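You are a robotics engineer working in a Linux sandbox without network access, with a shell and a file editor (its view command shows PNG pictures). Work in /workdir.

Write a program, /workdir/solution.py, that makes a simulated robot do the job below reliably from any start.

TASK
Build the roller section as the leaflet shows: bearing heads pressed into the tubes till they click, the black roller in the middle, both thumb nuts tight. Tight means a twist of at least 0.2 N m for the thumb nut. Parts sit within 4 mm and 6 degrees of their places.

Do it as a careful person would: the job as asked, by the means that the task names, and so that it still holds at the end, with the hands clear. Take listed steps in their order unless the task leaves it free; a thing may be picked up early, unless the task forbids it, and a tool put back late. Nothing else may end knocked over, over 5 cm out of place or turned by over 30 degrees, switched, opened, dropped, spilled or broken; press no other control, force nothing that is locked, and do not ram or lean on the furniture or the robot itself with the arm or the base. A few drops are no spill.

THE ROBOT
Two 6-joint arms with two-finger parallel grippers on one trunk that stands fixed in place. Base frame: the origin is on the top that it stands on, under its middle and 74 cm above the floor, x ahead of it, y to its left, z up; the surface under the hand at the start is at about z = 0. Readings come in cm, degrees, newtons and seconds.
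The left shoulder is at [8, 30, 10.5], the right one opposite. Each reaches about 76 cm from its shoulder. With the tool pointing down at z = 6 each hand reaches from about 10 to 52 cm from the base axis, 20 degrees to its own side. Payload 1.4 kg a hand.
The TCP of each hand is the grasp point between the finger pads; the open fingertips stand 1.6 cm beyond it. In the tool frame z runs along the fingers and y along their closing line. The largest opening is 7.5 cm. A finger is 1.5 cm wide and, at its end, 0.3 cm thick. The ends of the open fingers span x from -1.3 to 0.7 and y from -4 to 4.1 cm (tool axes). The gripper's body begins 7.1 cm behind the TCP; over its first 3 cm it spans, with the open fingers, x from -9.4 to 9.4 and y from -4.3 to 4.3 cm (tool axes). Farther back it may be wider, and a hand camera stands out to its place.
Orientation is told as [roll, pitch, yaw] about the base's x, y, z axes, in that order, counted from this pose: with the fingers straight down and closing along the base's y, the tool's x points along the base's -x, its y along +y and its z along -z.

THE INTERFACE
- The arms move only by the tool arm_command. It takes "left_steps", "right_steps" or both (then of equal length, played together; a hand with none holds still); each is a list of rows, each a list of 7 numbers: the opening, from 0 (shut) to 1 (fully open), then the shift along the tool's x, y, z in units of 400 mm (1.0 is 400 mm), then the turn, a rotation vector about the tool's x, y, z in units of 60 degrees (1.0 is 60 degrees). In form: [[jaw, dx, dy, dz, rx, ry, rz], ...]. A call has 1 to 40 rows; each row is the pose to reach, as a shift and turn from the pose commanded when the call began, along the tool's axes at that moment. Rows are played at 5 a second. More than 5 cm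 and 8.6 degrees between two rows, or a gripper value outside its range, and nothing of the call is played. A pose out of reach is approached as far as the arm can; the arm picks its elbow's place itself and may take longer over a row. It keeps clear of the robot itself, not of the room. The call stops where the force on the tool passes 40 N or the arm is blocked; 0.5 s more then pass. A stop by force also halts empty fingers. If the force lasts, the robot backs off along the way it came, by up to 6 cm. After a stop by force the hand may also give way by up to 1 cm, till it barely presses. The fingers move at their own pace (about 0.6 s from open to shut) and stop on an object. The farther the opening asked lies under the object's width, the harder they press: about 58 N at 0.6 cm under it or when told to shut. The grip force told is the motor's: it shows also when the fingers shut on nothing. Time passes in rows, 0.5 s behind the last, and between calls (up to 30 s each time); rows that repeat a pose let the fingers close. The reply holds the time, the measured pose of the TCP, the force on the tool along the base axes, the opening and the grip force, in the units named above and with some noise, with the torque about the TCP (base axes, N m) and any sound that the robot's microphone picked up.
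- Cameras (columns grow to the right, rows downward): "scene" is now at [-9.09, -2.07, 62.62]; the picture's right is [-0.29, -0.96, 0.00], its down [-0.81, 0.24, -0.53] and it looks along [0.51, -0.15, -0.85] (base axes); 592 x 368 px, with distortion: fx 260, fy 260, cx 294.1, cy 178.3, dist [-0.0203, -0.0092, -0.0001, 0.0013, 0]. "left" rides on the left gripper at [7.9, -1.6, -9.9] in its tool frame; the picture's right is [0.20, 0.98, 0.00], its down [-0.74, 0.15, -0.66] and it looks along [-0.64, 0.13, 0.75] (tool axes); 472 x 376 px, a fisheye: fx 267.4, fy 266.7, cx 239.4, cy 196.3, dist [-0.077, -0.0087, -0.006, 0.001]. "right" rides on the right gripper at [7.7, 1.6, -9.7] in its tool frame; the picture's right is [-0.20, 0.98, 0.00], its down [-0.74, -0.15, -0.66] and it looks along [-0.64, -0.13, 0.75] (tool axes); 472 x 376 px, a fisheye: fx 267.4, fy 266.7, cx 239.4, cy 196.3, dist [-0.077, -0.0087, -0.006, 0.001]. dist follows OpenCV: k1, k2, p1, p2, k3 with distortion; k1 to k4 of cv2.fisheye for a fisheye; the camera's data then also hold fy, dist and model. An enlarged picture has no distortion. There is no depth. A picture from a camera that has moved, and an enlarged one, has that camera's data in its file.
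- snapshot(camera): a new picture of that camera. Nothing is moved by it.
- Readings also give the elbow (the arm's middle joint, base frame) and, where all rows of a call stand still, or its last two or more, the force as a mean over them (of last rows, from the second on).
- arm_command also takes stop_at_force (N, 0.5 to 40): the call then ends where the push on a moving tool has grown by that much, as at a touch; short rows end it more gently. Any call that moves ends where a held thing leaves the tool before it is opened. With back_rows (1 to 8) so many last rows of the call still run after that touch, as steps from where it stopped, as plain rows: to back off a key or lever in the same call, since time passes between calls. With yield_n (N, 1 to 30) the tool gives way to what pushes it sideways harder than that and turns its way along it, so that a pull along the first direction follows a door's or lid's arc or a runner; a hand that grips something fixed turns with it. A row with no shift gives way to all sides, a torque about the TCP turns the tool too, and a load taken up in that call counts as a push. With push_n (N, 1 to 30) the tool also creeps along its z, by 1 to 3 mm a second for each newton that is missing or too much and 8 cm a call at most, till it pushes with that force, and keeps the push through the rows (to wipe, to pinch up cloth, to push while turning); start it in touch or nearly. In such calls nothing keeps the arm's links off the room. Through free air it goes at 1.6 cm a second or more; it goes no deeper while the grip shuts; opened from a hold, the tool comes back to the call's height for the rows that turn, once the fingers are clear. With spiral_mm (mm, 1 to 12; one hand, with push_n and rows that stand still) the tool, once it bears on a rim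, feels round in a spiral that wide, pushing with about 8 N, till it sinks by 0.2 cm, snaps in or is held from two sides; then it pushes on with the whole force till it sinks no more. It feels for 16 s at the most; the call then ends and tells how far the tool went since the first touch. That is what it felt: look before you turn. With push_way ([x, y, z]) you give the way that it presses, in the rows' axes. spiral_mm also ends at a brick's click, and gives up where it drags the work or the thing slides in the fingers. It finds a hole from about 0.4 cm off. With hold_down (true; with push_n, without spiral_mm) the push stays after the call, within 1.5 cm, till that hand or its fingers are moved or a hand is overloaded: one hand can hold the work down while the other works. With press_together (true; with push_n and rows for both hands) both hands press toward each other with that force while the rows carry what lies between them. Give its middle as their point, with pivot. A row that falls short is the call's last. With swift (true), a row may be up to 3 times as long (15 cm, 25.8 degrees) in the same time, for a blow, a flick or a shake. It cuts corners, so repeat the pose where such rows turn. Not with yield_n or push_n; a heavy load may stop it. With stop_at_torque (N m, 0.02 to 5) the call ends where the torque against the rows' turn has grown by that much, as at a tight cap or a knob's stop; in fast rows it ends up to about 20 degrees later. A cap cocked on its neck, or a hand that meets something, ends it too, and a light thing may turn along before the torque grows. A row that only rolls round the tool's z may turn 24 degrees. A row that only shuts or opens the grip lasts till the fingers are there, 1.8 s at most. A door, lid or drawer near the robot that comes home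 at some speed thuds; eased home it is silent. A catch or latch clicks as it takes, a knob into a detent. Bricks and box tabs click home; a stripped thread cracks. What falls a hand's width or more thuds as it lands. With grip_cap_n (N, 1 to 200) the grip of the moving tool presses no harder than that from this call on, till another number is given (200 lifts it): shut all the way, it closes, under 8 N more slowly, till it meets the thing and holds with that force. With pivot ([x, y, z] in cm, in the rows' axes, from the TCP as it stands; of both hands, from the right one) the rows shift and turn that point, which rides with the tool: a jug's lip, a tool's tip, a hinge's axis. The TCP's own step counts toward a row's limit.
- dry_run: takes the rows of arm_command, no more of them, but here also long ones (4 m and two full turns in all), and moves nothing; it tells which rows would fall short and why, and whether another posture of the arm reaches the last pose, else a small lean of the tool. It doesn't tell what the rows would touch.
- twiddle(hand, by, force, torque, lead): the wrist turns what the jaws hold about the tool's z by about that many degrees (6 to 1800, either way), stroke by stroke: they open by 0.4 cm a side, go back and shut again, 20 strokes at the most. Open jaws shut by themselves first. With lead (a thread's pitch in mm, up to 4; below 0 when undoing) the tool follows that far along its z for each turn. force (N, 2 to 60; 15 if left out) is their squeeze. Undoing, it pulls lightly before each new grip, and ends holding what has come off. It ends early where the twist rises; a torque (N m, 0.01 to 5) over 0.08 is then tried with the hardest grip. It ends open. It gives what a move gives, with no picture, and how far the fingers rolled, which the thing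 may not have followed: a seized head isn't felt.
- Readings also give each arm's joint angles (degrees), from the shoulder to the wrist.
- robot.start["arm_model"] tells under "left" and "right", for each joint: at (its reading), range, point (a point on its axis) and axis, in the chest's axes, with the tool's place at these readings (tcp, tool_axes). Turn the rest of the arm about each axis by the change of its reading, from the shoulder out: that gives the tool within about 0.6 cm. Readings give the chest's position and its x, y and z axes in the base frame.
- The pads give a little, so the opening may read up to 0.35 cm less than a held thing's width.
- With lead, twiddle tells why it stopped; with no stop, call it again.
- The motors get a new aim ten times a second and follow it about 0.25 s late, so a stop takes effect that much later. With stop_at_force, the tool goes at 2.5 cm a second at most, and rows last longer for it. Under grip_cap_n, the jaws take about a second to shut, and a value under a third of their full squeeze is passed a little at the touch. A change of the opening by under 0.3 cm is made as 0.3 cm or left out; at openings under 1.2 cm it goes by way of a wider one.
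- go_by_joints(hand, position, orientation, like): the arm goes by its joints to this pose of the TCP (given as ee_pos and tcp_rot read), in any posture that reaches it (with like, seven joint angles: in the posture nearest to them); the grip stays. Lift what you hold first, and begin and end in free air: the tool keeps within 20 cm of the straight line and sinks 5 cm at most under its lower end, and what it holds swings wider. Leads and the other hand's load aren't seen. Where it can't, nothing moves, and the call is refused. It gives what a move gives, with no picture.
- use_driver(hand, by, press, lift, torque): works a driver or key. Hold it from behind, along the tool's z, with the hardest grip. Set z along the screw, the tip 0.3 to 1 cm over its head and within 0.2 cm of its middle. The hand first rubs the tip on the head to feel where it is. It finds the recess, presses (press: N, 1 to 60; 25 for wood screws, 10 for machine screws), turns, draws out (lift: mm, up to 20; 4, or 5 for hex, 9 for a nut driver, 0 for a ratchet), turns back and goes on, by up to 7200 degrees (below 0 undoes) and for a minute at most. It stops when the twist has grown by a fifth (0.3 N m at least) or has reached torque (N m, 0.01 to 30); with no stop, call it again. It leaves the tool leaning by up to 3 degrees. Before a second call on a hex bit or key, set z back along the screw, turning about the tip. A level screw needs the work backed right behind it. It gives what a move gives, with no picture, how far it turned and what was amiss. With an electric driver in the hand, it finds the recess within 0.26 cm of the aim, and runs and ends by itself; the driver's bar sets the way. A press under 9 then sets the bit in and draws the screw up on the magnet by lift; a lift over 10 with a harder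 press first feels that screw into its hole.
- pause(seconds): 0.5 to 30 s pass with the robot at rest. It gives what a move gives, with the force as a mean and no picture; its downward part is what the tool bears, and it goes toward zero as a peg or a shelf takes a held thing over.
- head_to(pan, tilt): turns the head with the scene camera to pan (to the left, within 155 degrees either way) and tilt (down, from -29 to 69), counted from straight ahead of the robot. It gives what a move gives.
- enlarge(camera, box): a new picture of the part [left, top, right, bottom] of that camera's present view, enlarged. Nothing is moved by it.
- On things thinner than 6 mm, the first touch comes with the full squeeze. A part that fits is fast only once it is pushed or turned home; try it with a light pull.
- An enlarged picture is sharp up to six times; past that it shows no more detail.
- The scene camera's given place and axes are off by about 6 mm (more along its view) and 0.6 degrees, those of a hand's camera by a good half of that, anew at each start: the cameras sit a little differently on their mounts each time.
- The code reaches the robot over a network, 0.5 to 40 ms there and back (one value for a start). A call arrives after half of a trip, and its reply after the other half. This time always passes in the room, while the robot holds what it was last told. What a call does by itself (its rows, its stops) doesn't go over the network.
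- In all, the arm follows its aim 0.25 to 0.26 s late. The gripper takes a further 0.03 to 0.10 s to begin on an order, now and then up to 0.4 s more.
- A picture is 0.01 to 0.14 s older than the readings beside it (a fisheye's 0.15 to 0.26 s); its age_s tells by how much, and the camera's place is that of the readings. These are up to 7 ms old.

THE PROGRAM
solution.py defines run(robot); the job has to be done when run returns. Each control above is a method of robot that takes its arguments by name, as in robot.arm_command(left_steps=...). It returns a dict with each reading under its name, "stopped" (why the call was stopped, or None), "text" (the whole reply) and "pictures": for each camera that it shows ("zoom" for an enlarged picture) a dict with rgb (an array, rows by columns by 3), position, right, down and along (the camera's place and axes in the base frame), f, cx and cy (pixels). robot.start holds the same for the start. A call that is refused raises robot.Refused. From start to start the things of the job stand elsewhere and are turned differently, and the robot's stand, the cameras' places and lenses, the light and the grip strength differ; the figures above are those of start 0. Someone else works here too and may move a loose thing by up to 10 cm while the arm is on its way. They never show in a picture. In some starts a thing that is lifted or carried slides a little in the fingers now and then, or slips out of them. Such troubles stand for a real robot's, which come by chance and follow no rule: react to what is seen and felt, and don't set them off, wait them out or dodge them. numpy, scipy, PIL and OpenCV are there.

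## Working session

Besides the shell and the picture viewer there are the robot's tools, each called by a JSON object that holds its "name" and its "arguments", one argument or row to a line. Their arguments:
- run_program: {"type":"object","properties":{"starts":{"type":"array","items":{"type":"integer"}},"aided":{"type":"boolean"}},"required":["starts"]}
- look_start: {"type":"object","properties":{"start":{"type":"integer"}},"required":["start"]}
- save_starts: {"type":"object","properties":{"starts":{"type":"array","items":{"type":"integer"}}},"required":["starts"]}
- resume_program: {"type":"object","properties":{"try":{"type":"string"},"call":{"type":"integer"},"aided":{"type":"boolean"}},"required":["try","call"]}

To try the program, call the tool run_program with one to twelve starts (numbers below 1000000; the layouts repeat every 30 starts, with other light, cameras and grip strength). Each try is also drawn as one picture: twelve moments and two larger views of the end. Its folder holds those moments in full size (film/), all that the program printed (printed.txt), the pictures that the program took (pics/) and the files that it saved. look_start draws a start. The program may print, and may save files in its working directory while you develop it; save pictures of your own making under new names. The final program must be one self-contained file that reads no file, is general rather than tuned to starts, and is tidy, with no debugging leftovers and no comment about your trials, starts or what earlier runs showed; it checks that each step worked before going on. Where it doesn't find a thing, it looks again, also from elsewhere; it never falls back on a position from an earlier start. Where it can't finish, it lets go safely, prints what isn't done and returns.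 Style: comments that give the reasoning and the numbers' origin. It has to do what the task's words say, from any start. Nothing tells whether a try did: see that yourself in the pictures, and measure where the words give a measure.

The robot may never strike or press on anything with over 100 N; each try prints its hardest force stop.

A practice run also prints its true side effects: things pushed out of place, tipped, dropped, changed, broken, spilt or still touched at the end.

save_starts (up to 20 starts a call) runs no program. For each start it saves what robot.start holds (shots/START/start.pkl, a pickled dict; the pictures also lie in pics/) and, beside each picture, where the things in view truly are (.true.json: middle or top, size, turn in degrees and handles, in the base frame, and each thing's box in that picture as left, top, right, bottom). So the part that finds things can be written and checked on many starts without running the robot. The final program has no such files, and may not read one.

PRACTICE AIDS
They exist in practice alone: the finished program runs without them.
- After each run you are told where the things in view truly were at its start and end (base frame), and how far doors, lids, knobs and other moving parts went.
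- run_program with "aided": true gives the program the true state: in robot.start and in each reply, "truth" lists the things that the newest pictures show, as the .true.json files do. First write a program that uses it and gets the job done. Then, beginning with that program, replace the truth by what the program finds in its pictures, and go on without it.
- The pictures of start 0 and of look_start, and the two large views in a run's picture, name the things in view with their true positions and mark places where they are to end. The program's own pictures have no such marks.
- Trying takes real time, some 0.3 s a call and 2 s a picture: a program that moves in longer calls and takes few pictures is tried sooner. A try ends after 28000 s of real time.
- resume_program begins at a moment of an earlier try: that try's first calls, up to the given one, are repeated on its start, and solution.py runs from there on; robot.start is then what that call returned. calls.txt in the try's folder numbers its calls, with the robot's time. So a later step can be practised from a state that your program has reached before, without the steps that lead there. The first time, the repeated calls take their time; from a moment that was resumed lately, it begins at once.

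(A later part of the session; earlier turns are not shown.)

```bash
cd /workdir; cat src/p5_find.py src/p6_arm.py
```

```text
# ---------------------------------------------------------------- finding things in the survey

class Thing:
    def __init__(self, shape, T, name=''):
        self.shape, self.T, self.name = shape, T, name

    def distance(self, points):
        return self.shape.distance(carry(inverse(self.T), points))

    def bounds(self):
        middle, half = self.middle(), np.abs(self.T[:3, :3]) @ (self.shape.high - self.shape.low) / 2
        return middle - half, middle + half

    def skin(self):
        return carry(self.T, self.shape.skin)

    def middle(self):
        return carry(self.T, self.shape.middle[None])[0]


GRID_STEP = .25
GRID = np.stack(np.meshgrid(np.arange(-10, 70, GRID_STEP), np.arange(-85, 70, GRID_STEP), indexing='ij'), -1)
TOP_AREA = np.array([(2, -68), (57, 52)])      # the part of the top that is searched


def attitudes(tilts, step, turn=360, rolls=(0,)):
    """Orientations in which a thing may lie: its z axis tilted and turned about the vertical, in degrees."""
    return [spin(Z, yaw * DEG) @ spin(Y, tilt * DEG) @ spin(Z, roll * DEG) for tilt in tilts for roll in rolls
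            for yaw in (np.arange(0, turn, step) if tilt % 180 else [0])]


def resting(shape, attitude, place, floor):
    """The pose with the shape's middle over a place and its lowest point on a floor."""
    points = carry(attitude, np.vstack([shape.points, shape.skin]))
    middle = carry(attitude, shape.middle[None])[0]
    return shifted(attitude, np.r_[place[:2] - middle[:2], floor - points[:, 2].min()])


def match_map(view, shape, ways, floor, known):
    """For each orientation and each place of the grid, how well the shape's edges and colours match there.

    The picture is first laid onto the level plane through the shape's middle. In that plane the shape looks
    the same all over a block of 14 cm, so one template serves a whole block.
    """
    eye, level = view.T[:3, 3], floor + Thing(shape, resting(shape, ways[0], 0 * Z, 0)).middle()[2]
    pixels = view.project(pose(level * Z), np.dstack([GRID, 0 * GRID[..., 0]]))
    blur = view.scale(pose((35, 0, 0))) * (.13 + .008 * shape.size)
    maps = np.float32(1 / (1 + (view.sample(view.to_edge, pixels, slice(None)) / blur) ** 2))
    colour = view.sample(view.colours[next(filter(None, shape.tints))], pixels) & view.lens.covers(pixels)
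    spots = np.argwhere(colour)
    colour[tuple(spots.T)] = view.shows(pose(level * Z), np.c_[GRID[colour], np.zeros(len(spots))], known, near=True)
    side = int(14 / GRID_STEP)
    windows = np.lib.stride_tricks.sliding_window_view(np.concatenate([maps, colour[None]], dtype=np.float32), (side, side), (1, 2))
    scores = np.zeros((len(ways),) + colour.shape, np.float16)
    first, last = ((TOP_AREA - GRID[0, 0]) / GRID_STEP).astype(int)
    for i in range(first[0], last[0], side):
        for j in range(first[1], last[1], side):
            if colour[i - 4:i + side + 4, j - 4:j + side + 4].sum() < 30:
                continue
            place = GRID[i + side // 2, j + side // 2]
            for k, way in enumerate(ways):
                T = resting(shape, way, place, floor)
                points, normals = view.edges(shape, T, hidden=True)
                patch = view.patches(shape, T, hidden=True)[0]
                for points, layers, weight in ((points, view.bins(normals), 1), (patch, [view.BINS] * len(patch), .5)):
                    pick = np.linspace(0, len(points) - 1, min(len(points), int(64 * weight))).astype(int)
                    rays = carry(T, points[pick]) - eye
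                    cells = ((eye + rays * (level - eye[2]) / rays[:, 2:])[:, :2] - place) / GRID_STEP + (i, j)
                    cells = np.clip(np.rint(cells).astype(int), 0, np.array(windows.shape[1:3]) - 1)
                    scores[k, i:i + side, j:j + side] += weight * windows[np.array(layers)[pick], *cells.T].mean(0)
    return scores


def find(view, shape, ways, count, known, cov, floor=BOARD_TOP / 2):
    """Up to `count` things of a shape in the view, best first, leaving out what is known already."""
    scores = match_map(view, shape, ways, floor, known)
    best = np.float32(scores.max(0))
    peaks = np.argwhere((best >= cv2.dilate(best, np.ones((7, 7)))) & (best > .5))
    sights = []
    for i, j in peaks[np.argsort(-best[tuple(peaks.T)])][:2 * count + 4]:
        near = scores[:, i - 2:i + 3, j - 2:j + 3].max((1, 2))
        tries = [fit(view, shape, resting(shape, ways[k], GRID[i, j], floor), cov, known)
                 for k in np.argsort(-near)[:4] if near[k] > near.max() - .1]
        sights.append(max(tries, key=lambda sight: sight.score))
    found = []
    for sight in sorted(sights, key=lambda sight: -sight.score):
        thing = Thing(shape, sight.T)
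        thing.sight = sight
        whole = len(view.edges(shape, sight.T, hidden=True)[0])
        if sight.count > .4 * whole and all(np.mean(other.distance(thing.skin()) < .3) < .4 for other in found):
            found.append(thing)
    return found[:count]


# ---------------------------------------------------------------- driving an arm

# Each joint acts as a spring toward its aim; the force readings give the stiffness (N m per radian).
STIFFNESS = np.array([80, 80, 80, 10, 10, 10])
# How far a joint comes to rest behind its aim, and the link behind its motor, as measured in slow moves.
FRICTION = np.array([.35, .8, .8, .5, .6, .65]) * DEG
PLAY = np.array([.2, .06, .04, .1, .13, .25]) * DEG
# What is unknown about an arm, as standard deviations: the joints' zeros, the foot's place, the camera's
# place and turn on its mount, and how far the joints bend per N m of the hand's weight.
ARM_DOUBT = np.r_[np.array([1, 1, 1, 4, 2, 3]) * DEG, 1.5, 1.5, 1, .5, .5, .8, np.full(3, .4 * DEG),
                  np.array([.01, .1, .2, .6, .6, .01]) * DEG]
HAND_WEIGHT, HAND_MIDDLE = 10, (-4.4, 0, -10)


class Cloud:
    """Balls as an obstacle."""

    def __init__(self, balls):
        self.balls = balls

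    def bounds(self):
        return (self.balls[:, :3] - self.balls[:, 3:]).min(0), (self.balls[:, :3] + self.balls[:, 3:]).max(0)

    def distance(self, points):
        return (cdist(points, self.balls[:, :3]) - self.balls[:, 3]).min(1)


class Arm:
    """One arm, driven by its true joint angles: its errors, friction and load are allowed for here."""

    def __init__(self, cell, hand):
        self.cell, self.hand = cell, hand
        self.side = 1 if hand == 'left' else -1
        self.read = Chain(cell.reply, hand)
        self.lens = Lens(cell.reply['pictures'][hand])
        self.set_errors(0 * ARM_DOUBT)
        self.aim, self.aim_sure = self.motors(), False
        self.way = np.zeros(6)          # the way that each joint last moved, -1 to 1
        self.trim = np.zeros(6)         # what settling has added to the aim
        self.opening = OPEN
        self.held, self.grip = None, np.eye(4)

    def set_errors(self, errors):
        self.errors, self.true = errors, copy.copy(self.read)
        self.true.foot = self.read.foot + errors[6:9]
        self.true.mount = self.read.mount @ pose(errors[9:12], errors[12:15])
        self.true.limits = self.read.limits + errors[:6, None]

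    def bend(self, q, way):
        """True joint angles less read ones."""
        return self.errors[:6] - way * PLAY + self.errors[15:] * self.read.torques(q, HAND_MIDDLE, -HAND_WEIGHT * Z)

    def motors(self):
        return self.read.backward(Chain.tool_reading(self.cell.reply, self.hand))

    def q(self):
        motors = self.motors()
        return motors + self.bend(motors, self.way)

    def tool(self):
        return self.true.forward(self.q())

    def width(self):
        return self.cell.reply[self.hand + '_grip_width']

    def balls(self):
        return self.true.balls(self.q(), self.width())

    def camera(self, picture, way=None):
        """The true pose of the hand's camera for one of its pictures."""
        motors = self.read.backward(camera_pose(picture) @ inverse(self.read.mount))
        return self.true.forward(motors + self.bend(motors, self.way if way is None else way)) @ self.true.mount

    def load(self, q):
        """Joint torques that bear what the hand holds."""
        if self.held is None:
            return 0 * q
        return self.true.torques(q, carry(self.grip, self.held.shape.middle[None])[0], self.held.weight * Z)

    def aims(self, path, torques=0):
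        """The aims under which the arm follows a finely sampled path, and the joints' ways along it."""
        ways = [self.way]
        for step in np.diff(path, axis=0):
            ways.append(np.clip(ways[-1] + step / (.06 * DEG), -1, 1))
        ways = np.array(ways)
        motors = path - self.bend(path - self.errors[:6], ways)
        return motors + ways * FRICTION + self.trim + (self.load(path) + torques) / STIFFNESS, ways

    def command(self, aims, **options):
        """Play one row for each aim; returns why the arm stopped early, if it did."""
        poses = self.read.forward(np.clip(aims, *(self.read.limits + (.3 * DEG, -.3 * DEG)).T))
        for first in range(0, len(poses), 40):
            steps = inverse(self.read.forward(self.aim)) @ poses[first:first + 40]
            rows = np.c_[np.full(len(steps), self.opening / OPEN), steps[:, :3, 3] / 40, rotvec(steps[:, :3, :3]) / (60 * DEG)]
            reply = self.cell.call('arm_command', **{self.hand + '_steps': rows.tolist()}, **options)
            self.aim = self.read.backward(poses[first:first + 40][-1])
            stop = reply['stopped'] or ('fell short' if 'as far as the arm can' in reply['text'] else None)
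            if stop or options:
                self.recover_aim()
            if stop:
                return stop
        return None

    def recover_aim(self):
        """After a call that went its own way: the force read is the joints' pull toward their aims."""
        reply = self.cell.call('pause', seconds=.6)
        force = reply.get(self.hand + '_mean force', reply[self.hand + '_contact_force'])
        motors = self.motors()
        self.aim = motors - self.read.torques(motors, 0 * Z, np.array(force), np.array(reply[self.hand + '_moment'])) / STIFFNESS
        self.aim_sure = False

    def renew_aim(self):
        """Make the aim exactly known again, by the one call that takes an absolute pose. Only in free air."""
        aim = np.clip(self.aim, *(self.read.limits + (.3 * DEG, -.3 * DEG)).T)
        T = self.read.forward(aim)
        like = np.insert((aim * self.read.signs + STRETCHED) / DEG, 2, 0)
        turn = Rotation.from_matrix(T[:3, :3] * (-1, 1, -1)).as_euler('xyz', degrees=True)
        try:
            self.cell.call('go_by_joints', hand=self.hand, position=T[:3, 3].tolist(), orientation=turn.tolist(),
                           like=like.tolist())
            self.aim, self.aim_sure = aim, True
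        except self.cell.robot.Refused:
            pass        # the estimate serves till the next chance

    def follow(self, path, pace=1., torques=0, rest=0):
        """Go through true joint angles, easing in and out; pace 1 is 4.5 cm or 8 degrees a row."""
        path = refined(path)
        aims, ways = self.aims(path, torques)
        aims = refined(np.vstack([self.aim, aims]))
        steps = gap(*(self.read.forward(part) for part in (aims[1:], aims[:-1])))
        effort = np.r_[0, np.cumsum(np.maximum(norm(steps[:, :3]) / 4.5, norm(steps[:, 3:]) / (8 * DEG)) + 1e-9)]
        count = int(np.ceil(effort[-1] / pace + 1.3))
        speeds = np.minimum(np.minimum(np.arange(1, count + 1) * .5, np.arange(count, 0, -1) * .37), 1)
        marks = np.r_[np.cumsum(speeds) / speeds.sum(), np.ones(rest)] * effort[-1]
        stop = self.command(np.stack([np.interp(marks, effort, column) for column in aims.T], 1))
        self.way = ways[-1]
        if stop:
            raise Setback(f'the {self.hand} arm stopped: {stop}')

    def line(self, goal, start=None):
        """True joint angles along the straight line to a tool pose."""
        start = self.tool() if start is None else start
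        step = gap(goal, start)
        count = int(max(norm(step[:3]) / .5, norm(step[3:]) / (2 * DEG))) + 2
        return self.true.backward(nudged(start, np.outer(np.linspace(0, 1, count), step)))

    def slide(self, goal, pace=.35):
        path = self.line(goal)
        if self.true.slack(path).min() < -DEG:
            raise Setback(f'the {self.hand} arm does not reach')
        self.follow(path, pace)

    def settle(self, goal, within=.07, tries=4):
        """Correct what friction and an ill-known load have left; returns the miss in cm."""
        target = self.true.backward(goal)
        for attempt in range(tries + 1):
            miss = gap(goal, self.tool())
            miss = max(norm(miss[:3]), 8 * norm(miss[3:]))
            if miss < within or attempt == tries or not miss < 4:
                return miss
            error = target - self.q()
            moves = np.abs(error) > np.array([.05, .06, .06, .09, .1, .2]) * DEG
            way = np.where(moves, np.sign(error), self.way)
            # A joint that reverses must first cross its friction and play; a little short, lest it overshoot.
            aim = self.aim + moves * (.9 * error + (way - self.way) * (.85 * FRICTION + PLAY))
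            stop = self.command(np.array([(self.aim + aim) / 2, aim]))
            self.way, self.trim = way, 0 * self.trim
            self.trim = aim - self.aims(self.q()[None])[0][0]
            if stop:
                raise Setback(f'the {self.hand} arm stopped: {stop}')

    def jaws(self, opening):
        self.opening = float(np.clip(opening, 0, OPEN))
        self.command(np.array([self.aim] * 2))

    def room(self, q, obstacles, width=None, held=None, grip=None, far=3.):
        """For each posture, the least distance from the arm and what it carries to the obstacles and the top."""
        balls = self.true.balls(q, self.width() if width is None else width)
        foot = self.true.foot
        hand = balls[:, :len(self.true.hand_balls(0))]
        balls[:, 2 * len(FINGER):, 3] += .4         # all but the fingers is known less well
        if held is not None:
            skin = carry(self.true.forward(q) @ grip, held.skin[::1 + len(held.skin) // 150])
            load = np.dstack([skin, np.full(skin.shape[:2], .1)])
            balls, hand = np.hstack([balls, load]), np.hstack([hand, load])
        room = np.minimum((balls[..., 2] - balls[..., 3]).min(1), far)
        # The hand against its own foot and upper arm.
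        own = carry(self.true.frames(q)[1], np.outer((-6, 0, 6, 12, 18), Z))
        own[:, 0] = foot + 3 * Z
        room = np.minimum(room, (norm(hand[:, ::3, None, :3] - own[:, None]) - hand[:, ::3, None, 3] - 5.5).min((1, 2)))
        for obstacle in obstacles:
            low, high = obstacle.bounds()
            reach = balls[..., 3:] + far
            rows, columns = np.nonzero(((balls[..., :3] > low - reach) & (balls[..., :3] < high + reach)).all(-1))
            if len(rows):
                np.minimum.at(room, rows, obstacle.distance(balls[rows, columns, :3]) - balls[rows, columns, 3])
        return room

    def route(self, goal, margin=2.):
        """A path of up to three legs to a posture that keeps a margin, or near its ends as much as they leave."""
        obstacles = self.cell.obstacles(self)
        load = (self.held.shape, self.grip) if self.held else (None, None)

        def room(q):
            return self.room(q, obstacles, None, *load, far=margin + .1)

        ends = np.array([self.q(), goal])
        tools, allowed = self.true.forward(ends), room(ends) - .25

        def clear(q):
            away = norm(self.true.forward(q)[:, None, :3, 3] - tools[:, :3, 3])
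            return room(q) > np.minimum((allowed + .2 * np.maximum(away - 1, 0)).min(1), margin)

        def passable(path):
            fine = refined(path, 2 * DEG)
            return all(clear(part).all() for part in (fine[4::8], fine) if len(part))

        if passable(ends):
            return ends
        for scatter in (.1, .2, .3, .45, .6, .8, 1.1):
            # Detours lift the hand more often than not: the shoulder and elbow turn back.
            noise = RANDOM.normal(size=(60, 2, 6)) * (.4, .4, .4, .7, .5, .5) + (0, -.5, -.3, 0, 0, 0)
            along = RANDOM.uniform(0, .5, (60, 2, 1)) ** 2 * 2 * (ends[::-1] - ends)
            vias = np.clip(ends + along + scatter * noise, *(self.true.limits + (5 * DEG, -5 * DEG)).T)
            vias = vias[clear(vias.reshape(-1, 6)).reshape(-1, 2).all(1)]
            paths = [np.vstack([ends[0], via, ends[1]]) for via in vias]
            for path in sorted(paths, key=lambda path: norm(np.diff(path, axis=0)).sum())[:12]:
                if passable(path):
                    return path
        raise Setback(f'no free way for the {self.hand} arm')

    def travel(self, goal, margin=2.):
        if not self.aim_sure:
            self.renew_aim()
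        self.trim = 0 * self.trim
        self.follow(self.route(goal, margin), .7 if self.held else 1.)

    def park(self):
        """Swing out sideways, clear of the scene camera's view of the top."""
        goal = np.array([105 * self.side, 15, -5, 62, 0, 0]) * DEG
        if norm(self.q() - goal) > 10 * DEG:
            self.travel(goal, 3.)


def refined(path, step=.5 * DEG):
    """A path through joint angles with further points, so that no joint moves more than a step between two."""
    legs = [np.linspace(a, b, int(np.abs(b - a).max() / step) + 2)[1:] for a, b in zip(path, path[1:])]
    return np.vstack([path[:1], *legs])
```

```bash
cd /workdir; cat src/p7_cell.py dev/x1.py dev/dbg.py tmp/w.py
```

```text
# ---------------------------------------------------------------- the work place

class Cell:
    """The robot, its calibration and what it knows of the things before it."""

    def __init__(self, robot):
        self.robot, self.reply = robot, robot.start
        self.left, self.right = self.arms = [Arm(self, hand) for hand in ('left', 'right')]
        self.things = []
        self.fixtures = [Thing(Shape([rod(4.5, (0, 60))], pitch=9), pose())]      # the camera's mast
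        self.fixtures += [Thing(Shape([box((-4, 4), (-10.5, 10.5), (0, .8))], pitch=9), pose(arm.read.foot))
                          for arm in self.arms]
        self.scene, self.scene_lens = None, None

    def call(self, name, **arguments):
        reply = getattr(self.robot, name)(**arguments)
        if 'left_ee_pos' in reply:
            self.reply = reply
            for arm in self.arms:
                if arm.held:
                    arm.held.T = arm.tool() @ arm.grip
        return reply

    def other(self, arm):
        return self.right if arm is self.left else self.left

    def obstacles(self, arm, but=(), with_arm=True):
        things = [thing for thing in self.things + self.fixtures if thing is not arm.held and thing not in but]
        if with_arm:
            balls = self.other(arm).balls()
            things += [Cloud(part) for part in np.split(balls, [2 * len(FINGER), len(arm.true.hand_balls(0))])]
        return things

    def balls(self):
        return np.vstack([arm.balls() for arm in self.arms])

    def aim_head(self):
        self.call('head_to', pan=0, tilt=55)
        picture = self.call('snapshot', camera='scene')['pictures']['scene']
        self.scene, self.scene_lens = camera_pose(picture), Lens(picture)
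        return picture

    def survey(self):
        """The whole top, four times enlarged, with both arms out of the way."""
        for arm in self.arms:
            arm.park()
        corners = np.array([(x, y, z) for x in (14, 52) for y in (-60, 48) for z in (0, 6)])
        pixels = self.scene_lens.pixels(carry(inverse(self.scene), corners))
        left, top = (pixels.min(0) + pixels.max(0)) / 2 - (2 * 142, 88)
        tiles = [self.call('enlarge', camera='scene', box=[u, v, u + 146, v + 92])['pictures']['zoom']
                 for u in range(int(np.clip(left, 0, 20)), 450, 142) for v in (int(top), int(top) + 88)]
        return View(stitched(tiles), self.scene, self.balls())

    def calibrate(self, arm, frame, count=8):
        """Find an arm's errors from pictures that its camera takes of the frame, whose pose is known."""
        records, doubt = [], np.diag(ARM_DOUBT ** 2)

        def misplaced(errors, picture, way, seen):
            arm.set_errors(errors)
            return gap(arm.camera(picture, way) @ seen, frame.T)

        def residuals(errors):
            return np.concatenate([errors / ARM_DOUBT] + [weight @ misplaced(errors, *rest) for weight, *rest in records])

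        for q in self.viewpoints(arm, frame, count):
            arm.travel(q, 4.)
            picture, errors = self.call('snapshot', camera=arm.hand)['pictures'][arm.hand], arm.errors
            view = View(picture, arm.camera(picture), self.balls())
            effect = slopes(lambda e: misplaced(e, picture, arm.way, inverse(view.T) @ frame.T), errors)
            cov = 1.5 * effect @ doubt @ effect.T + spread(.15, .3)
            others = [thing for thing in self.things if thing is not frame]
            sight = max((fit(view, FRAME, frame.T, cov, others) for _ in range(3)), key=lambda sight: sight.score)
            sight = fit(view, FRAME, sight.T, spread(1, 3), others, search=False)
            note('cal', arm.hand, sight.edges, sight.count, gap(sight.T, frame.T))
            if sight.edges > .55:
                # Beyond the fit, the joints' play leaves about 0.04 cm and 0.1 degrees unexplained.
                weight = np.linalg.inv(np.linalg.cholesky(sight.cov + spread(.04, .1)))
                records.append((weight, picture, arm.way, inverse(view.T) @ sight.T))
                solved = least_squares(residuals, errors, loss='soft_l1', x_scale=ARM_DOUBT, max_nfev=12)
                errors, doubt = solved.x, np.linalg.inv(solved.jac.T @ solved.jac)
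            arm.set_errors(errors)
        note('errors', arm.hand, errors / np.r_[[DEG] * 6, [1] * 6, [DEG] * 9], solved.fun[len(errors):].std())
        return records

    def viewpoints(self, arm, frame, count):
        """Postures with the frame in clear view that together tell most about the arm's errors."""
        n = 4000
        eyes = pose(frame.T[:3, 3] + 3 * Z) @ spin(Z, RANDOM.uniform(0, 360 * DEG, n)) @ spin(Y, RANDOM.uniform(0, 55 * DEG, n))
        # The frame is kept in the picture's upper half: the hand fills the lower one.
        eyes = eyes @ pose(np.outer(RANDOM.uniform(19, 29, n), Z), RANDOM.uniform(0, 360 * DEG, (n, 1)) * Z)
        eyes = eyes @ spin(X, (180 - RANDOM.uniform(15, 28, n)) * DEG)
        q = arm.true.backward(eyes @ inverse(arm.true.mount))
        q = q[arm.true.slack(q) > 8 * DEG][:250]
        q = q[arm.room(q, self.obstacles(arm), far=5) > 4.5]
        seen = inverse(arm.true.forward(q) @ arm.true.mount) @ frame.T

        def misplaced(errors):
            arm.set_errors(errors)
            return gap(arm.true.forward(q + arm.bend(q, 0)) @ arm.true.mount @ seen, frame.T)

        errors = arm.errors
        effects = slopes(misplaced, errors) * ARM_DOUBT / np.r_[[.06] * 3, [.15 * DEG] * 3][:, None]
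        arm.set_errors(errors)
        known, chosen = np.eye(len(errors)), []
        for _ in range(count):
            gains = np.linalg.slogdet(known + np.swapaxes(effects, 1, 2) @ effects)[1]
            gains[chosen] = 0
            chosen.append(gains.argmax())
            known += effects[chosen[-1]].T @ effects[chosen[-1]]
        tour = [arm.q()]
        while chosen:
            chosen.sort(key=lambda i: -np.abs(q[i] - tour[-1]).max())
            tour.append(q[chosen.pop()])
        return tour[1:]

    def close_up(self, arm, points, margin=1.):
        """A view of some points, enlarged as far as they allow; by the hand's camera, or with no arm the scene's."""
        T, lens = (arm.tool() @ arm.true.mount, arm.lens) if arm else (self.scene, self.scene_lens)
        local = carry(inverse(T), points)
        pixels = lens.pixels(local)
        pixels = pixels[lens.covers(pixels)]
        if not len(pixels):
            raise Setback('what was to be looked at is out of the picture')
        half = (pixels.max(0) - pixels.min(0)) / 2 + margin * lens.focal / norm(local).mean()
        half = np.maximum(half, half.max() * .6)
        corners = np.clip((pixels.max(0) + pixels.min(0)) / 2 + np.outer((-1, 1), np.maximum(half, 35)), 0, lens.size)
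        name = arm.hand if arm else 'scene'
        if arm and half.max() > 150:
            picture = self.call('snapshot', camera=name)['pictures'][name]
        else:
            picture = self.call('enlarge', camera=name, box=[int(c) for c in corners.ravel()])['pictures']['zoom']
        return View(picture, arm.camera(picture) if arm else self.scene, self.balls())


def run(robot):
    c=Cell(robot); c.fixtures.append(Thing(Shape([box((56,70),(-60,60),(0,30))],pitch=9),pose()))
    c.fixtures.append(Thing(Shape([box((15,56),(-60,60),(0,6))],pitch=9),pose()))
    c.aim_head(); v=c.survey(); c.fixtures.pop(); c.call('snapshot',camera='scene'); _EXTRA['truth']=_S['truth']
    f=find(v,FRAME,[spin(Z,a*DEG) for a in range(0,180,3)],1,[],spread(.8,(.7,.7,2)),FEET)[0]
    F=pose(f.T[:3,3]*(1,1,0),Z*np.arctan2(f.T[1,0],f.T[0,0])); c.scene=F@inverse(f.T)@c.scene; f.T=F; note('frame',F[:3,3],f.sight.edges)
    c.things=[f]; c.fixtures.append(Thing(Shape([box((15,56),(-60,60),(0,4))],pitch=9),pose()))
    for a in c.arms:
        a.jaws(OPEN)
        c.calibrate(a,f,N_CAL); a.park()
    if not ZOOMS: return
    c.fixtures.pop()
    th=_EXTRA['truth']
    for a,names in ((c.right,['bearing head','side guide']),(c.left,['thumb nut','steel roller tube','rubber roller tube'])):
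        for n in names:
            t=min((t for t in th if t['name']==n),key=lambda t:t['centre'][0]); P=np.array(t['centre']); m=6000
            e=pose(P)@spin(Z,RANDOM.uniform(0,360*DEG,m))@spin(Y,RANDOM.uniform(25*DEG,75*DEG,m))@pose(np.outer(RANDOM.uniform(14,20,m),Z),RANDOM.uniform(0,360*DEG,(m,1))*Z)@spin(X,(180-RANDOM.uniform(10,30,m))*DEG)
            q=a.true.backward(e@inverse(a.true.mount)); k=np.flatnonzero(a.true.slack(q)>6*DEG)[:400]
            ob=c.obstacles(a)+[Thing(Shape([box((15,56),(-60,60),(0,5.5))],pitch=9),pose())]
            k=k[a.room(q[k],ob)>1.5]; k=k[np.argsort(e[k,2,3])]
            for i in k[[0,len(k)//8,len(k)//3]] if len(k) else []:
                c.fixtures.append(ob[-1]); a.travel(q[i]); c.fixtures.pop(); G=a.true.forward(q[i]); e0=gap(G,a.tool()); n0=_S['n']; miss=a.settle(G)
                note(n,'arrive',e0[:3],'settled',miss,_S['n']-n0,a.trim/DEG)
                c.close_up(a,P+circle(8)*(6.5 if 'tube' in n else 2.5 if 'head' in n else 1.5 if 'nut' in n else 6))
        c.fixtures.append(ob[-1]); a.park(); c.fixtures.pop()
N_CAL=16; ZOOMS=True
# ---- development only
import pickle as _pk, time as _tm, traceback as _tb
np.set_printoptions(precision=2,suppress=True,linewidth=220)
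_out=open('out.txt','w'); _S={'t':0,'n':0,'truth':None}; _LOG=[]; _VIEWS=[]; _FITS=[]
def note(*a):
    _out.write(f"[{_S['n']}|{_S['t']:.0f}] "+' '.join(f'{x:.2f}' if isinstance(x,(float,np.floating)) else str(x) for x in a)+'\n'); _out.flush()
class _Proxy:
    def __init__(s,robot): s._r=robot; s.start=robot.start; s.Refused=robot.Refused; _LOG.append(('start',{},_strip(robot.start))); _S['truth']=robot.start.get('truth')
    def __getattr__(s,name):
        def f(**k):
            _S['n']+=1
            try: r=getattr(s._r,name)(**k)
            except s.Refused as e:
                note('REFUSED',name,str(e)[:300]); _LOG.append((name,k,{'refused':str(e)})); raise
            _S['t']=r.get('time_s',_S['t']); _S['truth']=r.get('truth',_S['truth']); _LOG.append((name,k,_strip(r)))
            ex=[l for l in r['text'].split('\n') if l and not l.startswith(('left_','right_','time_s','chest','head pan'))]
            if name not in('snapshot','enlarge') and ex and not (len(ex)==1 and len(ex[0])<0): note('  >',name,' / '.join(ex)[:400])
            return r
        return f
def _strip(r): return {k:({c:{a:(b.shape if a=='rgb' else b) for a,b in p.items()} for c,p in v.items()} if k=='pictures' else v) for k,v in r.items()}
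_vi=View.__init__
def _vinit(s,picture,T,balls=np.zeros((0,4))):
    _vi(s,picture,T,balls); s.id=len(_VIEWS); p=dict(picture)
    if 'position' not in p: cv2.imwrite(f'survey{s.id}.png',p['rgb'][...,::-1]); p['rgb']=f'survey{s.id}.png'
    else: p['rgb']=_S['n']
    _VIEWS.append((p,T,balls.astype(np.float32)))
View.__init__=_vinit
def _name(shape):
    return getattr(shape,'key',None) or next((k for k,v in globals().items() if v is shape),None)
_fit=fit
def fit(view,shape,guess,cov,others=(),search=True):
    s=_fit(view,shape,guess,cov,others,search)
    if isinstance(_VIEWS[view.id][0]['rgb'],int): _FITS.append(dict(view=view.id,n=_S['n'],shape=_name(shape),guess=guess,cov=cov,others=[(_name(o.shape),o.T) for o in others],T=s.T,edges=s.edges,colour=s.colour,count=s.count,search=search))
    return s
_EXTRA={}
_run=run
def run(robot):
    t=_tm.time()
    try: _run(_Proxy(robot))
    except BaseException: note(_tb.format_exc()); print(_tb.format_exc()[-600:])
    finally:
        note('real',_tm.time()-t,'cpu',_tm.process_time()); _pk.dump(dict(log=_LOG,views=_VIEWS,fits=_FITS,extra=_EXTRA),open('dbg.pkl','wb'))
import sys,pickle,json,time,glob
for f in sorted(glob.glob('/workdir/src/p[0-9]*.py')): exec(compile(open(f).read(),f,'exec'))
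src=open('/workdir/tmp/v.py').read(); exec(src[src.index('np.set_print'):])
def note(*a): print(*[f'{x:.2f}' if isinstance(x,(float,np.floating)) else x for x in a])
class Run:
    def __init__(s,name):
        s.dir=glob.glob(f'/workdir/runs/{name}*')[0] if not glob.glob(f'/workdir/runs/{name}') else f'/workdir/runs/{name}'; d=pickle.load(open(s.dir+'/dbg.pkl','rb')); s.__dict__.update(d); s.start=int(s.dir.split('start')[1].split('_')[0])
    def picture(s,i):
        p=dict(s.views[i][0]); n=p['rgb']
        f=s.dir+'/'+n if isinstance(n,str) else glob.glob(f'{s.dir}/pics/{n:03d}_*.png')[0]
        p['rgb']=cv2.imread(f)[...,::-1].copy(); return p
    def view(s,i): return View(s.picture(i),*s.views[i][1:])
    def start_reply(s):
        r=dict(s.log[0][2]); r['pictures']={c:dict(p,rgb=np.zeros(p['rgb'],np.uint8)) for c,p in r['pictures'].items()}; return r
    def cell(s):
        class R: start=s.start_reply(); Refused=KeyError
        return Cell(R)
    def shape(s,n): return globals()[n] if isinstance(n,str) else ROLLERS[n]
    def show(s,f,size=450,**k):
        v=s.view(f['view']); return overlay(v,[(s.shape(f['shape']),f['T'])],others=[O(s.shape(n),T) for n,T in f['others'] if n],size=size,label=f"{f['n']} {f['shape']} {f['edges']:.2f} {f['colour']:.2f} {f['count']}",**k)
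```

```bash
cd /workdir; cat tmp/v.py tmp/b8.py; ls runs/011_start0 runs/011_start0/pics | head -80; cat runs/011_start0/out.txt | cut -c1-260 | head -80; cat runs/011_start0/calls.txt | head -30
```

```text
import sys,pickle,json,time,glob
for f in ('p0_head','p1_geo','p2_shapes','p3_vision','p4_kin','p5_find'): exec(open(f'/workdir/src/{f}.py').read())
np.set_printoptions(precision=2,suppress=True,linewidth=200)
def overlay(view,items,crop=True,k=None,others=(),size=470,label=''):
    im=view.rgb[...,::-1].copy()
    pts=[]
    for shape,T in items:
        p,n=view.edges(shape,T,[o for o in others if o.T is not T])
        if len(p)==0: continue
        uv=view.project(T,p); noise=np.hypot(.4,.015*view.scale(T)); m=view.offsets(uv,n,4*noise); pts.append((uv,n,abs(m)<2*noise))
    lo=np.zeros(2,int); hi=view.lens.size
    if crop and pts:
        a=np.vstack([p[0] for p in pts]); c=(a.min(0)+a.max(0))/2; h=(a.max(0)-a.min(0)).max()*.56+4
        lo=np.maximum(c-h,0).astype(int); hi=np.minimum(c+h,hi).astype(int)
    im=im[lo[1]:hi[1],lo[0]:hi[0]]
    k=k or size/max(im.shape[:2])
    im=cv2.resize(im,None,fx=k,fy=k,interpolation=cv2.INTER_CUBIC)
    for uv,n,ok in pts:
        for p,o in zip(uv,ok):
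            q=((p-lo+.5)*k-.5)*16
            cv2.circle(im,(int(q[0]),int(q[1])),12,(0,255,0) if o else (0,0,255),-1,cv2.LINE_AA,4)
    cv2.putText(im,label,(3,12),0,.42,(255,0,255),1)
    return im
def sheet(ims,out='/workdir/tmp/m.png',cols=4):
    h=max(i.shape[0] for i in ims); w=max(i.shape[1] for i in ims); cols=min(cols,len(ims))
    M=np.zeros(((len(ims)+cols-1)//cols*h,cols*w,3),np.uint8)
    for k,i in enumerate(ims): M[k//cols*h:k//cols*h+i.shape[0],k%cols*w:k%cols*w+i.shape[1]]=i
    cv2.imwrite(out,M)
def log(run): return pickle.load(open(glob.glob(f'/workdir/runs/{run}*/log.pkl')[0],'rb'))
def pics(run,cam=None): return [(k,list(r['pictures'].values())[0],r) for n,k,r in log(run) if n in('snapshot','enlarge') and cam in (None,k['camera'])]
def qread(ch,r,h): return ch.backward(ch.tool_reading(r,h))
def drawballs(v,B,im=None):
    im=v.rgb[...,::-1].copy() if im is None else im
    for b in B:
        X_=carry(inverse(v.T),b[None,:3])[0]
        if X_[2]<b[3]+.3: continue
        u=v.lens.pixels(X_); r=b[3]/norm(X_)*v.lens.focal[0]
        cv2.circle(im,(int(u[0]),int(u[1])),int(r+.5),(0,255,255),1)
    return im
def handview(ch,p,r,h):
    r=r['_read']; T=camera_pose(p); q=qread(ch,r,h); B=ch.balls(q,r[h+'_grip_width'])
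    return View(p,T,B)
def refine(build,par,free,obs,iters=4,cov=spread(.3,.6)):
    """obs: list of [view,T]; build(par)->Shape"""
    for it in range(iters):
        sh=build(par); H=np.eye(len(free))/.3**2; g=np.zeros(len(free)); sc=[]
        shs=[build(dict(par,**{k:par[k]+1e-4})) for k in free]
        for o in obs:
            v=o[0]; s=fit(v,sh,o[1],cov,search=it==0); o[1]=T=s.T; sc.append(s.edges)
            eye=(inverse(T)@v.T)[:3,3]
            def raw(s_):
                hid=s_.hides; s_.hides=lambda e,p,**k:np.zeros(len(p),bool); P=s_.outline(eye)[0]; del s_.hides; return P
            P0=raw(sh); P,n=v.edges(sh,T)
            if len(P)<8: continue
            idx=np.argmin(((P[:,None]-P0[None])**2).sum(-1),1)
            u=v.project(T,P); noise=np.hypot(.4,.015*v.scale(T)); w_=noise*(3.5 if it<iters/2 else 2); m=v.offsets(u,n,2*w_)
            w=np.maximum(1-(m/(2*w_))**2,0)**2*min(1,30/len(P))/noise**2
            D=[]
            for s_ in shs:
                Q=raw(s_); D.append(((v.project(T,Q[idx])-u)*n).sum(1)/1e-4 if len(Q)==len(P0) else np.zeros(len(P)))
            D=np.array(D).T; J=sensitivity(v,T,P,n)
            A=np.linalg.inv(J.T@(w[:,None]*J)+np.linalg.inv(cov)*.1); Bm=J.T@(w[:,None]*D)
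            H+=D.T@(w[:,None]*D)-Bm.T@A@Bm; g+=D.T@(w*m)-Bm.T@A@(J.T@(w*m))
        d=np.linalg.solve(H,g)
        for k,x in zip(free,d): par[k]+=1.3*x
        print(it,round(np.mean(sc),3),{k:round(float(par[k]),3) for k in free})
    print('sd',np.sqrt(np.diag(np.linalg.inv(H))).round(3).tolist())
    return par
def truth(s):
    th={}
    for c in ('scene','left','right'):
        for t in json.load(open(f'/workdir/shots/{s}/pics/000_{c}.true.json'))['things']: th[(t['name'],tuple(t['centre']))]=t
    return list(th.values())
def tpose(t):
    n=t['name']; c=np.array(t['centre']); y=t.get('yaw',0)*DEG
    if n=='roller frame': return FRAME,pose(c*(1,1,0),(0,0,y+90*DEG))
    if n=='bearing head': return HEAD,pose(c-Z*(AXLE_TOP-PLUG)/2)
    if 'roller tube' in n: return (STEEL_TUBE if 'steel' in n else BLACK_TUBE),pose(c,(0,0,y))@spin(X,90*DEG)
    if n=='side guide': return GUIDE,pose(c,(0,0,y+90*DEG))@spin(Y,-90*DEG)
    if n=='thumb nut': return NUT,pose(c-Z*.9)
    if 'board' in n: return BOARD,pose(c*(1,1,0),(0,0,y+90*DEG))
    return None,None
class O:
    def __init__(s,shape,T): s.shape,s.T=shape,T
exec(open('/workdir/tmp/v.py').read())
ims=[]
for run in ('009_start0','009_start5'):
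    P=[p for k,p,r in pics(run,'scene')]; v=View(stitched(P[1:]),camera_pose(P[0])); known=[]
    for name,shape,ways,n,cov,fl in (('frame',FRAME,[spin(Z,a*DEG) for a in range(0,180,3)],1,spread(.8,(.7,.7,2)),.28),
        ('board',BOARD,[spin(Z,a*DEG) for a in range(0,180,3)],2,spread(.8,(.7,.7,2)),0),
        ('black',BLACK_TUBE,attitudes((90,0),5,180),1,spread((.7,.7,.6),3),.6),('steel',STEEL_TUBE,attitudes((90,0),5,180),2,spread((.7,.7,.6),3),.6),
        ('guide',GUIDE,attitudes((90,),3,180,(0,90)),2,spread((.7,.7,.6),4),.6),('head',HEAD,attitudes((0,35,77,132,180),30),6,spread((.7,.7,.6),10),.6),
        ('nut',NUT,attitudes(range(0,181,30),30),2,spread((.7,.7,.6),12),.6)):
        t=time.time(); f=find(v,shape,ways,n+1,[k for k in known if k.shape is not BOARD],cov,fl)
        print(name,round(time.time()-t,1),*[f'{x.middle().round(1)} t{angle(x.T[:3,2],Z)/DEG:.0f} {x.sight.edges:.2f} {x.sight.colour:.2f};' for x in f]); known+=f[:n]
    ims.append(overlay(v,[(x.shape,x.T) for x in known],crop=False,k=1,others=[k for k in known if k.shape is not BOARD]))
sheet(ims,cols=1)
runs/011_start0:
calls.txt
dbg.pkl
film
film.png
out.txt
pics
printed.txt
solution.py
survey0.png

runs/011_start0/pics:
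000_left.json
000_left.png
000_right.json
000_right.png
000_scene.json
000_scene.png
002_scene.json
002_scene.png
008_zoom.json
008_zoom.png
009_zoom.json
009_zoom.png
010_zoom.json
010_zoom.png
011_zoom.json
011_zoom.png
012_zoom.json
012_zoom.png
013_zoom.json
013_zoom.png
014_zoom.json
014_zoom.png
015_zoom.json
015_zoom.png
016_scene.json
016_scene.png
021_left.json
021_left.png
023_left.json
023_left.png
025_left.json
025_left.png
028_left.json
028_left.png
030_left.json
030_left.png
032_left.json
032_left.png
035_left.json
035_left.png
037_left.json
037_left.png
039_left.json
039_left.png
042_left.json
042_left.png
044_left.json
044_left.png
046_left.json
046_left.png
049_left.json
049_left.png
051_left.json
051_left.png
053_left.json
053_left.png
056_left.json
056_left.png
062_right.json
062_right.png
065_right.json
065_right.png
067_right.json
067_right.png
069_right.json
069_right.png
072_right.json
072_right.png
[4|6]   > arm_command left joints allow a turn about the tool's z of: [120.0, -120.0]
[6|10]   > arm_command right joints allow a turn about the tool's z of: [120.0, -120.0]
[15|10] frame [39.26 -7.31 -0.  ] 0.77
[16|21]   > arm_command left joints allow a turn about the tool's z of: [120.0, -120.0]
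[17|27]   > arm_command left joints allow a turn about the tool's z of: [220.0, -10.0]
[18|27] cal left 0.75 275 [-1.76  0.34 -0.15 -0.01  0.07 -0.03]
[19|28]   > arm_command left joints allow a turn about the tool's z of: [230.0, -10.0]
[20|28] cal left 0.79 307 [ 0.16  0.1  -0.14 -0.02  0.04 -0.  ]
[21|30]   > arm_command left joints allow a turn about the tool's z of: [230.0, -10.0]
[22|30] cal left 0.74 306 [ 1.43  0.75  0.73 -0.   -0.05  0.02]
[23|35]   > arm_command left joints allow a turn about the tool's z of: [120.0, -120.0]
[24|35] cal left 0.73 318 [ 1.91  1.71  0.81  0.02  0.   -0.04]
[25|37]   > arm_command left joints allow a turn about the tool's z of: [120.0, -120.0]
[26|37] cal left 0.75 319 [-0.14  0.23  0.12 -0.01  0.01 -0.  ]
[27|39]   > arm_command left joints allow a turn about the tool's z of: [120.0, -120.0]
[28|39] cal left 0.72 321 [-0.37 -0.2  -0.21 -0.01  0.01 -0.01]
[29|41]   > arm_command left joints allow a turn about the tool's z of: [120.0, -120.0]
[30|41] cal left 0.72 321 [ 0.02 -0.29  0.02 -0.02  0.01 -0.  ]
[31|43]   > arm_command left joints allow a turn about the tool's z of: [120.0, -120.0]
[32|43] cal left 0.71 319 [ 0.01 -0.18  0.19 -0.01  0.   -0.  ]
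[33|45]   > arm_command left joints allow a turn about the tool's z of: [120.0, -120.0]
[34|45] cal left 0.69 320 [-0.1  -0.01 -0.06 -0.    0.01 -0.  ]
[35|47]   > arm_command left joints allow a turn about the tool's z of: [120.0, -120.0]
[36|47] cal left 0.70 319 [-0.05  0.06 -0.02  0.    0.01 -0.  ]
[37|49]   > arm_command left joints allow a turn about the tool's z of: [120.0, -120.0]
[38|49] cal left 0.71 317 [-0.08  0.07 -0.08 -0.    0.01  0.  ]
[39|51]   > arm_command left joints allow a turn about the tool's z of: [120.0, -120.0]
[40|51] cal left 0.72 318 [ 0.03  0.01 -0.01 -0.    0.    0.  ]
[41|52]   > arm_command left joints allow a turn about the tool's z of: [120.0, -120.0]
[42|52] cal left 0.70 319 [-0.02 -0.01  0.17 -0.    0.   -0.  ]
[43|55]   > arm_command left joints allow a turn about the tool's z of: [120.0, -120.0]
[44|55] cal left 0.70 319 [-0.01 -0.09  0.   -0.    0.   -0.01]
[45|57]   > arm_command left joints allow a turn about the tool's z of: [120.0, -120.0]
[46|57] cal left 0.70 319 [0.03 0.04 0.02 0.   0.   0.  ]
[47|61]   > arm_command left joints allow a turn about the tool's z of: [10.0, -230.0]
[48|61] cal left 0.73 264 [-0.15  0.21 -0.27  0.01 -0.01 -0.04]
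[48|61] errors left [ 3.47  0.85  0.63 -5.13  1.32  2.2  -2.52 -2.38 -1.41 -0.09  0.94 -2.01 -0.9   0.5   0.58 -0.   -0.11  0.28  0.23  1.79 -0.  ] 3.64
[49|71]   > arm_command left joints allow a turn about the tool's z of: [120.0, -120.0]
[50|72]   > arm_command right joints allow a turn about the tool's z of: [120.0, -120.0]
[51|77]   > arm_command right joints allow a turn about the tool's z of: [10.0, -230.0]
[52|77] cal right 0.79 216 [ 1.73  1.31  0.66  0.04 -0.08 -0.04]
[53|82]   > arm_command right joints allow a turn about the tool's z of: [160.0, -80.0]
[54|82] cal right 0.81 335 [-0.06  1.91  0.74  0.01 -0.03  0.03]
[55|85]   > arm_command right joints allow a turn about the tool's z of: [220.0, -20.0]
[56|85] cal right 0.83 307 [-0.21 -0.52  0.07 -0.    0.01  0.02]
[57|87]   > arm_command right joints allow a turn about the tool's z of: [220.0, -20.0]
[58|87] cal right 0.84 299 [-0.25 -0.05 -0.12  0.02  0.   -0.03]
[59|88]   > arm_command right joints allow a turn about the tool's z of: [220.0, -20.0]
[60|88] cal right 0.85 293 [ 0.01 -0.25 -0.41  0.02 -0.   -0.03]
[61|90]   > arm_command right joints allow a turn about the tool's z of: [220.0, -20.0]
[62|90] cal right 0.84 287 [ 0.04 -0.18 -0.01  0.01 -0.   -0.01]
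[63|92]   > arm_command right joints allow a turn about the tool's z of: [220.0, -20.0]
[64|92] cal right 0.87 282 [ 0.03  0.11 -0.03  0.    0.    0.  ]
[65|94]   > arm_command right joints allow a turn about the tool's z of: [220.0, -20.0]
[66|94] cal right 0.87 284 [-0.04  0.37  0.36  0.   -0.    0.01]
[67|96]   > arm_command right joints allow a turn about the tool's z of: [220.0, -30.0]
[68|96] cal right 0.87 279 [ 0.01  0.21  0.24  0.   -0.    0.  ]
[69|97]   > arm_command right joints allow a turn about the tool's z of: [220.0, -30.0]
[70|97] cal right 0.86 280 [-0.01  0.1   0.21  0.   -0.    0.  ]
[71|99]   > arm_command right joints allow a turn about the tool's z of: [220.0, -20.0]
[72|99] cal right 0.86 279 [ 0.08  0.06  0.19  0.   -0.   -0.  ]
[73|101]   > arm_command right joints allow a turn about the tool's z of: [220.0, -20.0]
[74|101] cal right 0.84 284 [-0.07 -0.01  0.03  0.    0.   -0.  ]
[75|103]   > arm_command right joints allow a turn about the tool's z of: [220.0, -20.0]
[76|103] cal right 0.86 283 [-0.03  0.08  0.02  0.01 -0.   -0.  ]
[77|105]   > arm_command right joints allow a turn about the tool's z of: [220.0, -20.0]
[78|105] cal right 0.88 280 [ 0.01  0.11  0.07  0.01 -0.   -0.  ]
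[79|107]   > arm_command right joints allow a turn about the tool's z of: [220.0, -20.0]
[80|107] cal right 0.87 281 [ 0.04  0.11  0.09  0.   -0.   -0.  ]
[81|109]   > arm_command right joints allow a turn about the tool's z of: [210.0, -30.0]
[82|109] cal right 0.85 282 [-0.02  0.1   0.07  0.01 -0.   -0.  ]
[82|109] errors right [-0.13 -0.45 -3.08  9.62  0.68 -2.16  2.4  -0.38 -2.46  0.06  0.19 -0.98  0.53  0.42  0.23 -0.   -0.03 -0.19  0.01  0.28 -0.  ] 3.31
[82|109] Traceback (most recent call last):
  File "solution.py", line 1121, in run
    try: _run(_Proxy(robot))
         ~~~~^^^^^^^^^^^^^^^
  File "solution.py", line 1066, in run
    c.calibrate(a,f,N_CAL); a.park()
                            ~~~~~~^^
  File "solution.py", line 914, in park
1 1.2 s head_to
2 1.2 s snapshot
3 1.9 s go_by_joints
4 5.9 s arm_command
5 6.6 s go_by_joints
6 10.5 s arm_command
7 10.5 s enlarge
8 10.5 s enlarge
9 10.6 s enlarge
10 10.6 s enlarge
11 10.6 s enlarge
12 10.6 s enlarge
13 10.6 s enlarge
14 10.6 s enlarge
15 11.5 s snapshot
16 20.8 s arm_command
17 26.6 s arm_command
18 26.6 s snapshot
19 28.2 s arm_command
20 28.2 s snapshot
21 30.4 s arm_command
22 30.4 s snapshot
23 35.2 s arm_command
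24 35.2 s snapshot
25 36.9 s arm_command
26 36.9 s snapshot
27 39.0 s arm_command
28 39.0 s snapshot
29 41.1 s arm_command
30 41.1 s snapshot
```

View /workdir/start0/pics/000_scene.png

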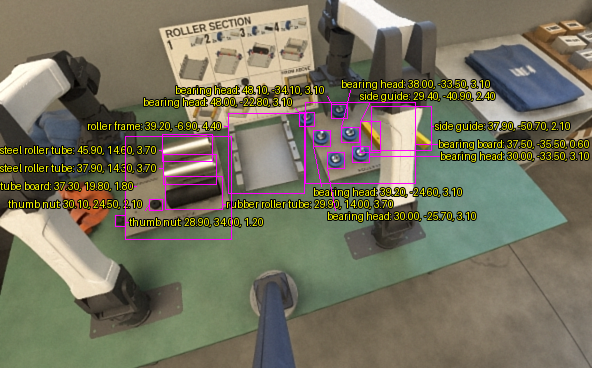

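```bash
cd /workdir; cat tmp/mont.py; python tmp/mont.py tmp/m.png 3 1 runs/011_start0/pics/{021_left,023_left,028_left,056_left,062_right,065_right}.png
```

```text
import sys,cv2,numpy as np
def mont(files,out,cols=3,scale=1.0):
    ims=[cv2.imread(f) for f in files]
    h=max(i.shape[0] for i in ims); w=max(i.shape[1] for i in ims)
    rows=(len(ims)+cols-1)//cols
    M=np.zeros((rows*h,cols*w,3),np.uint8)
    for k,(i,f) in enumerate(zip(ims,files)):
        i=i.copy()
        cv2.putText(i,f[-28:],(3,12),0,0.4,(0,255,255),1)
        M[k//cols*h:k//cols*h+i.shape[0],k%cols*w:k%cols*w+i.shape[1]]=i
    if scale!=1: M=cv2.resize(M,None,fx=scale,fy=scale,interpolation=cv2.INTER_AREA if scale<1 else cv2.INTER_CUBIC)
    cv2.imwrite(out,M)
if __name__=='__main__':
    mont(sys.argv[4:],sys.argv[1],int(sys.argv[2]),float(sys.argv[3]))
```

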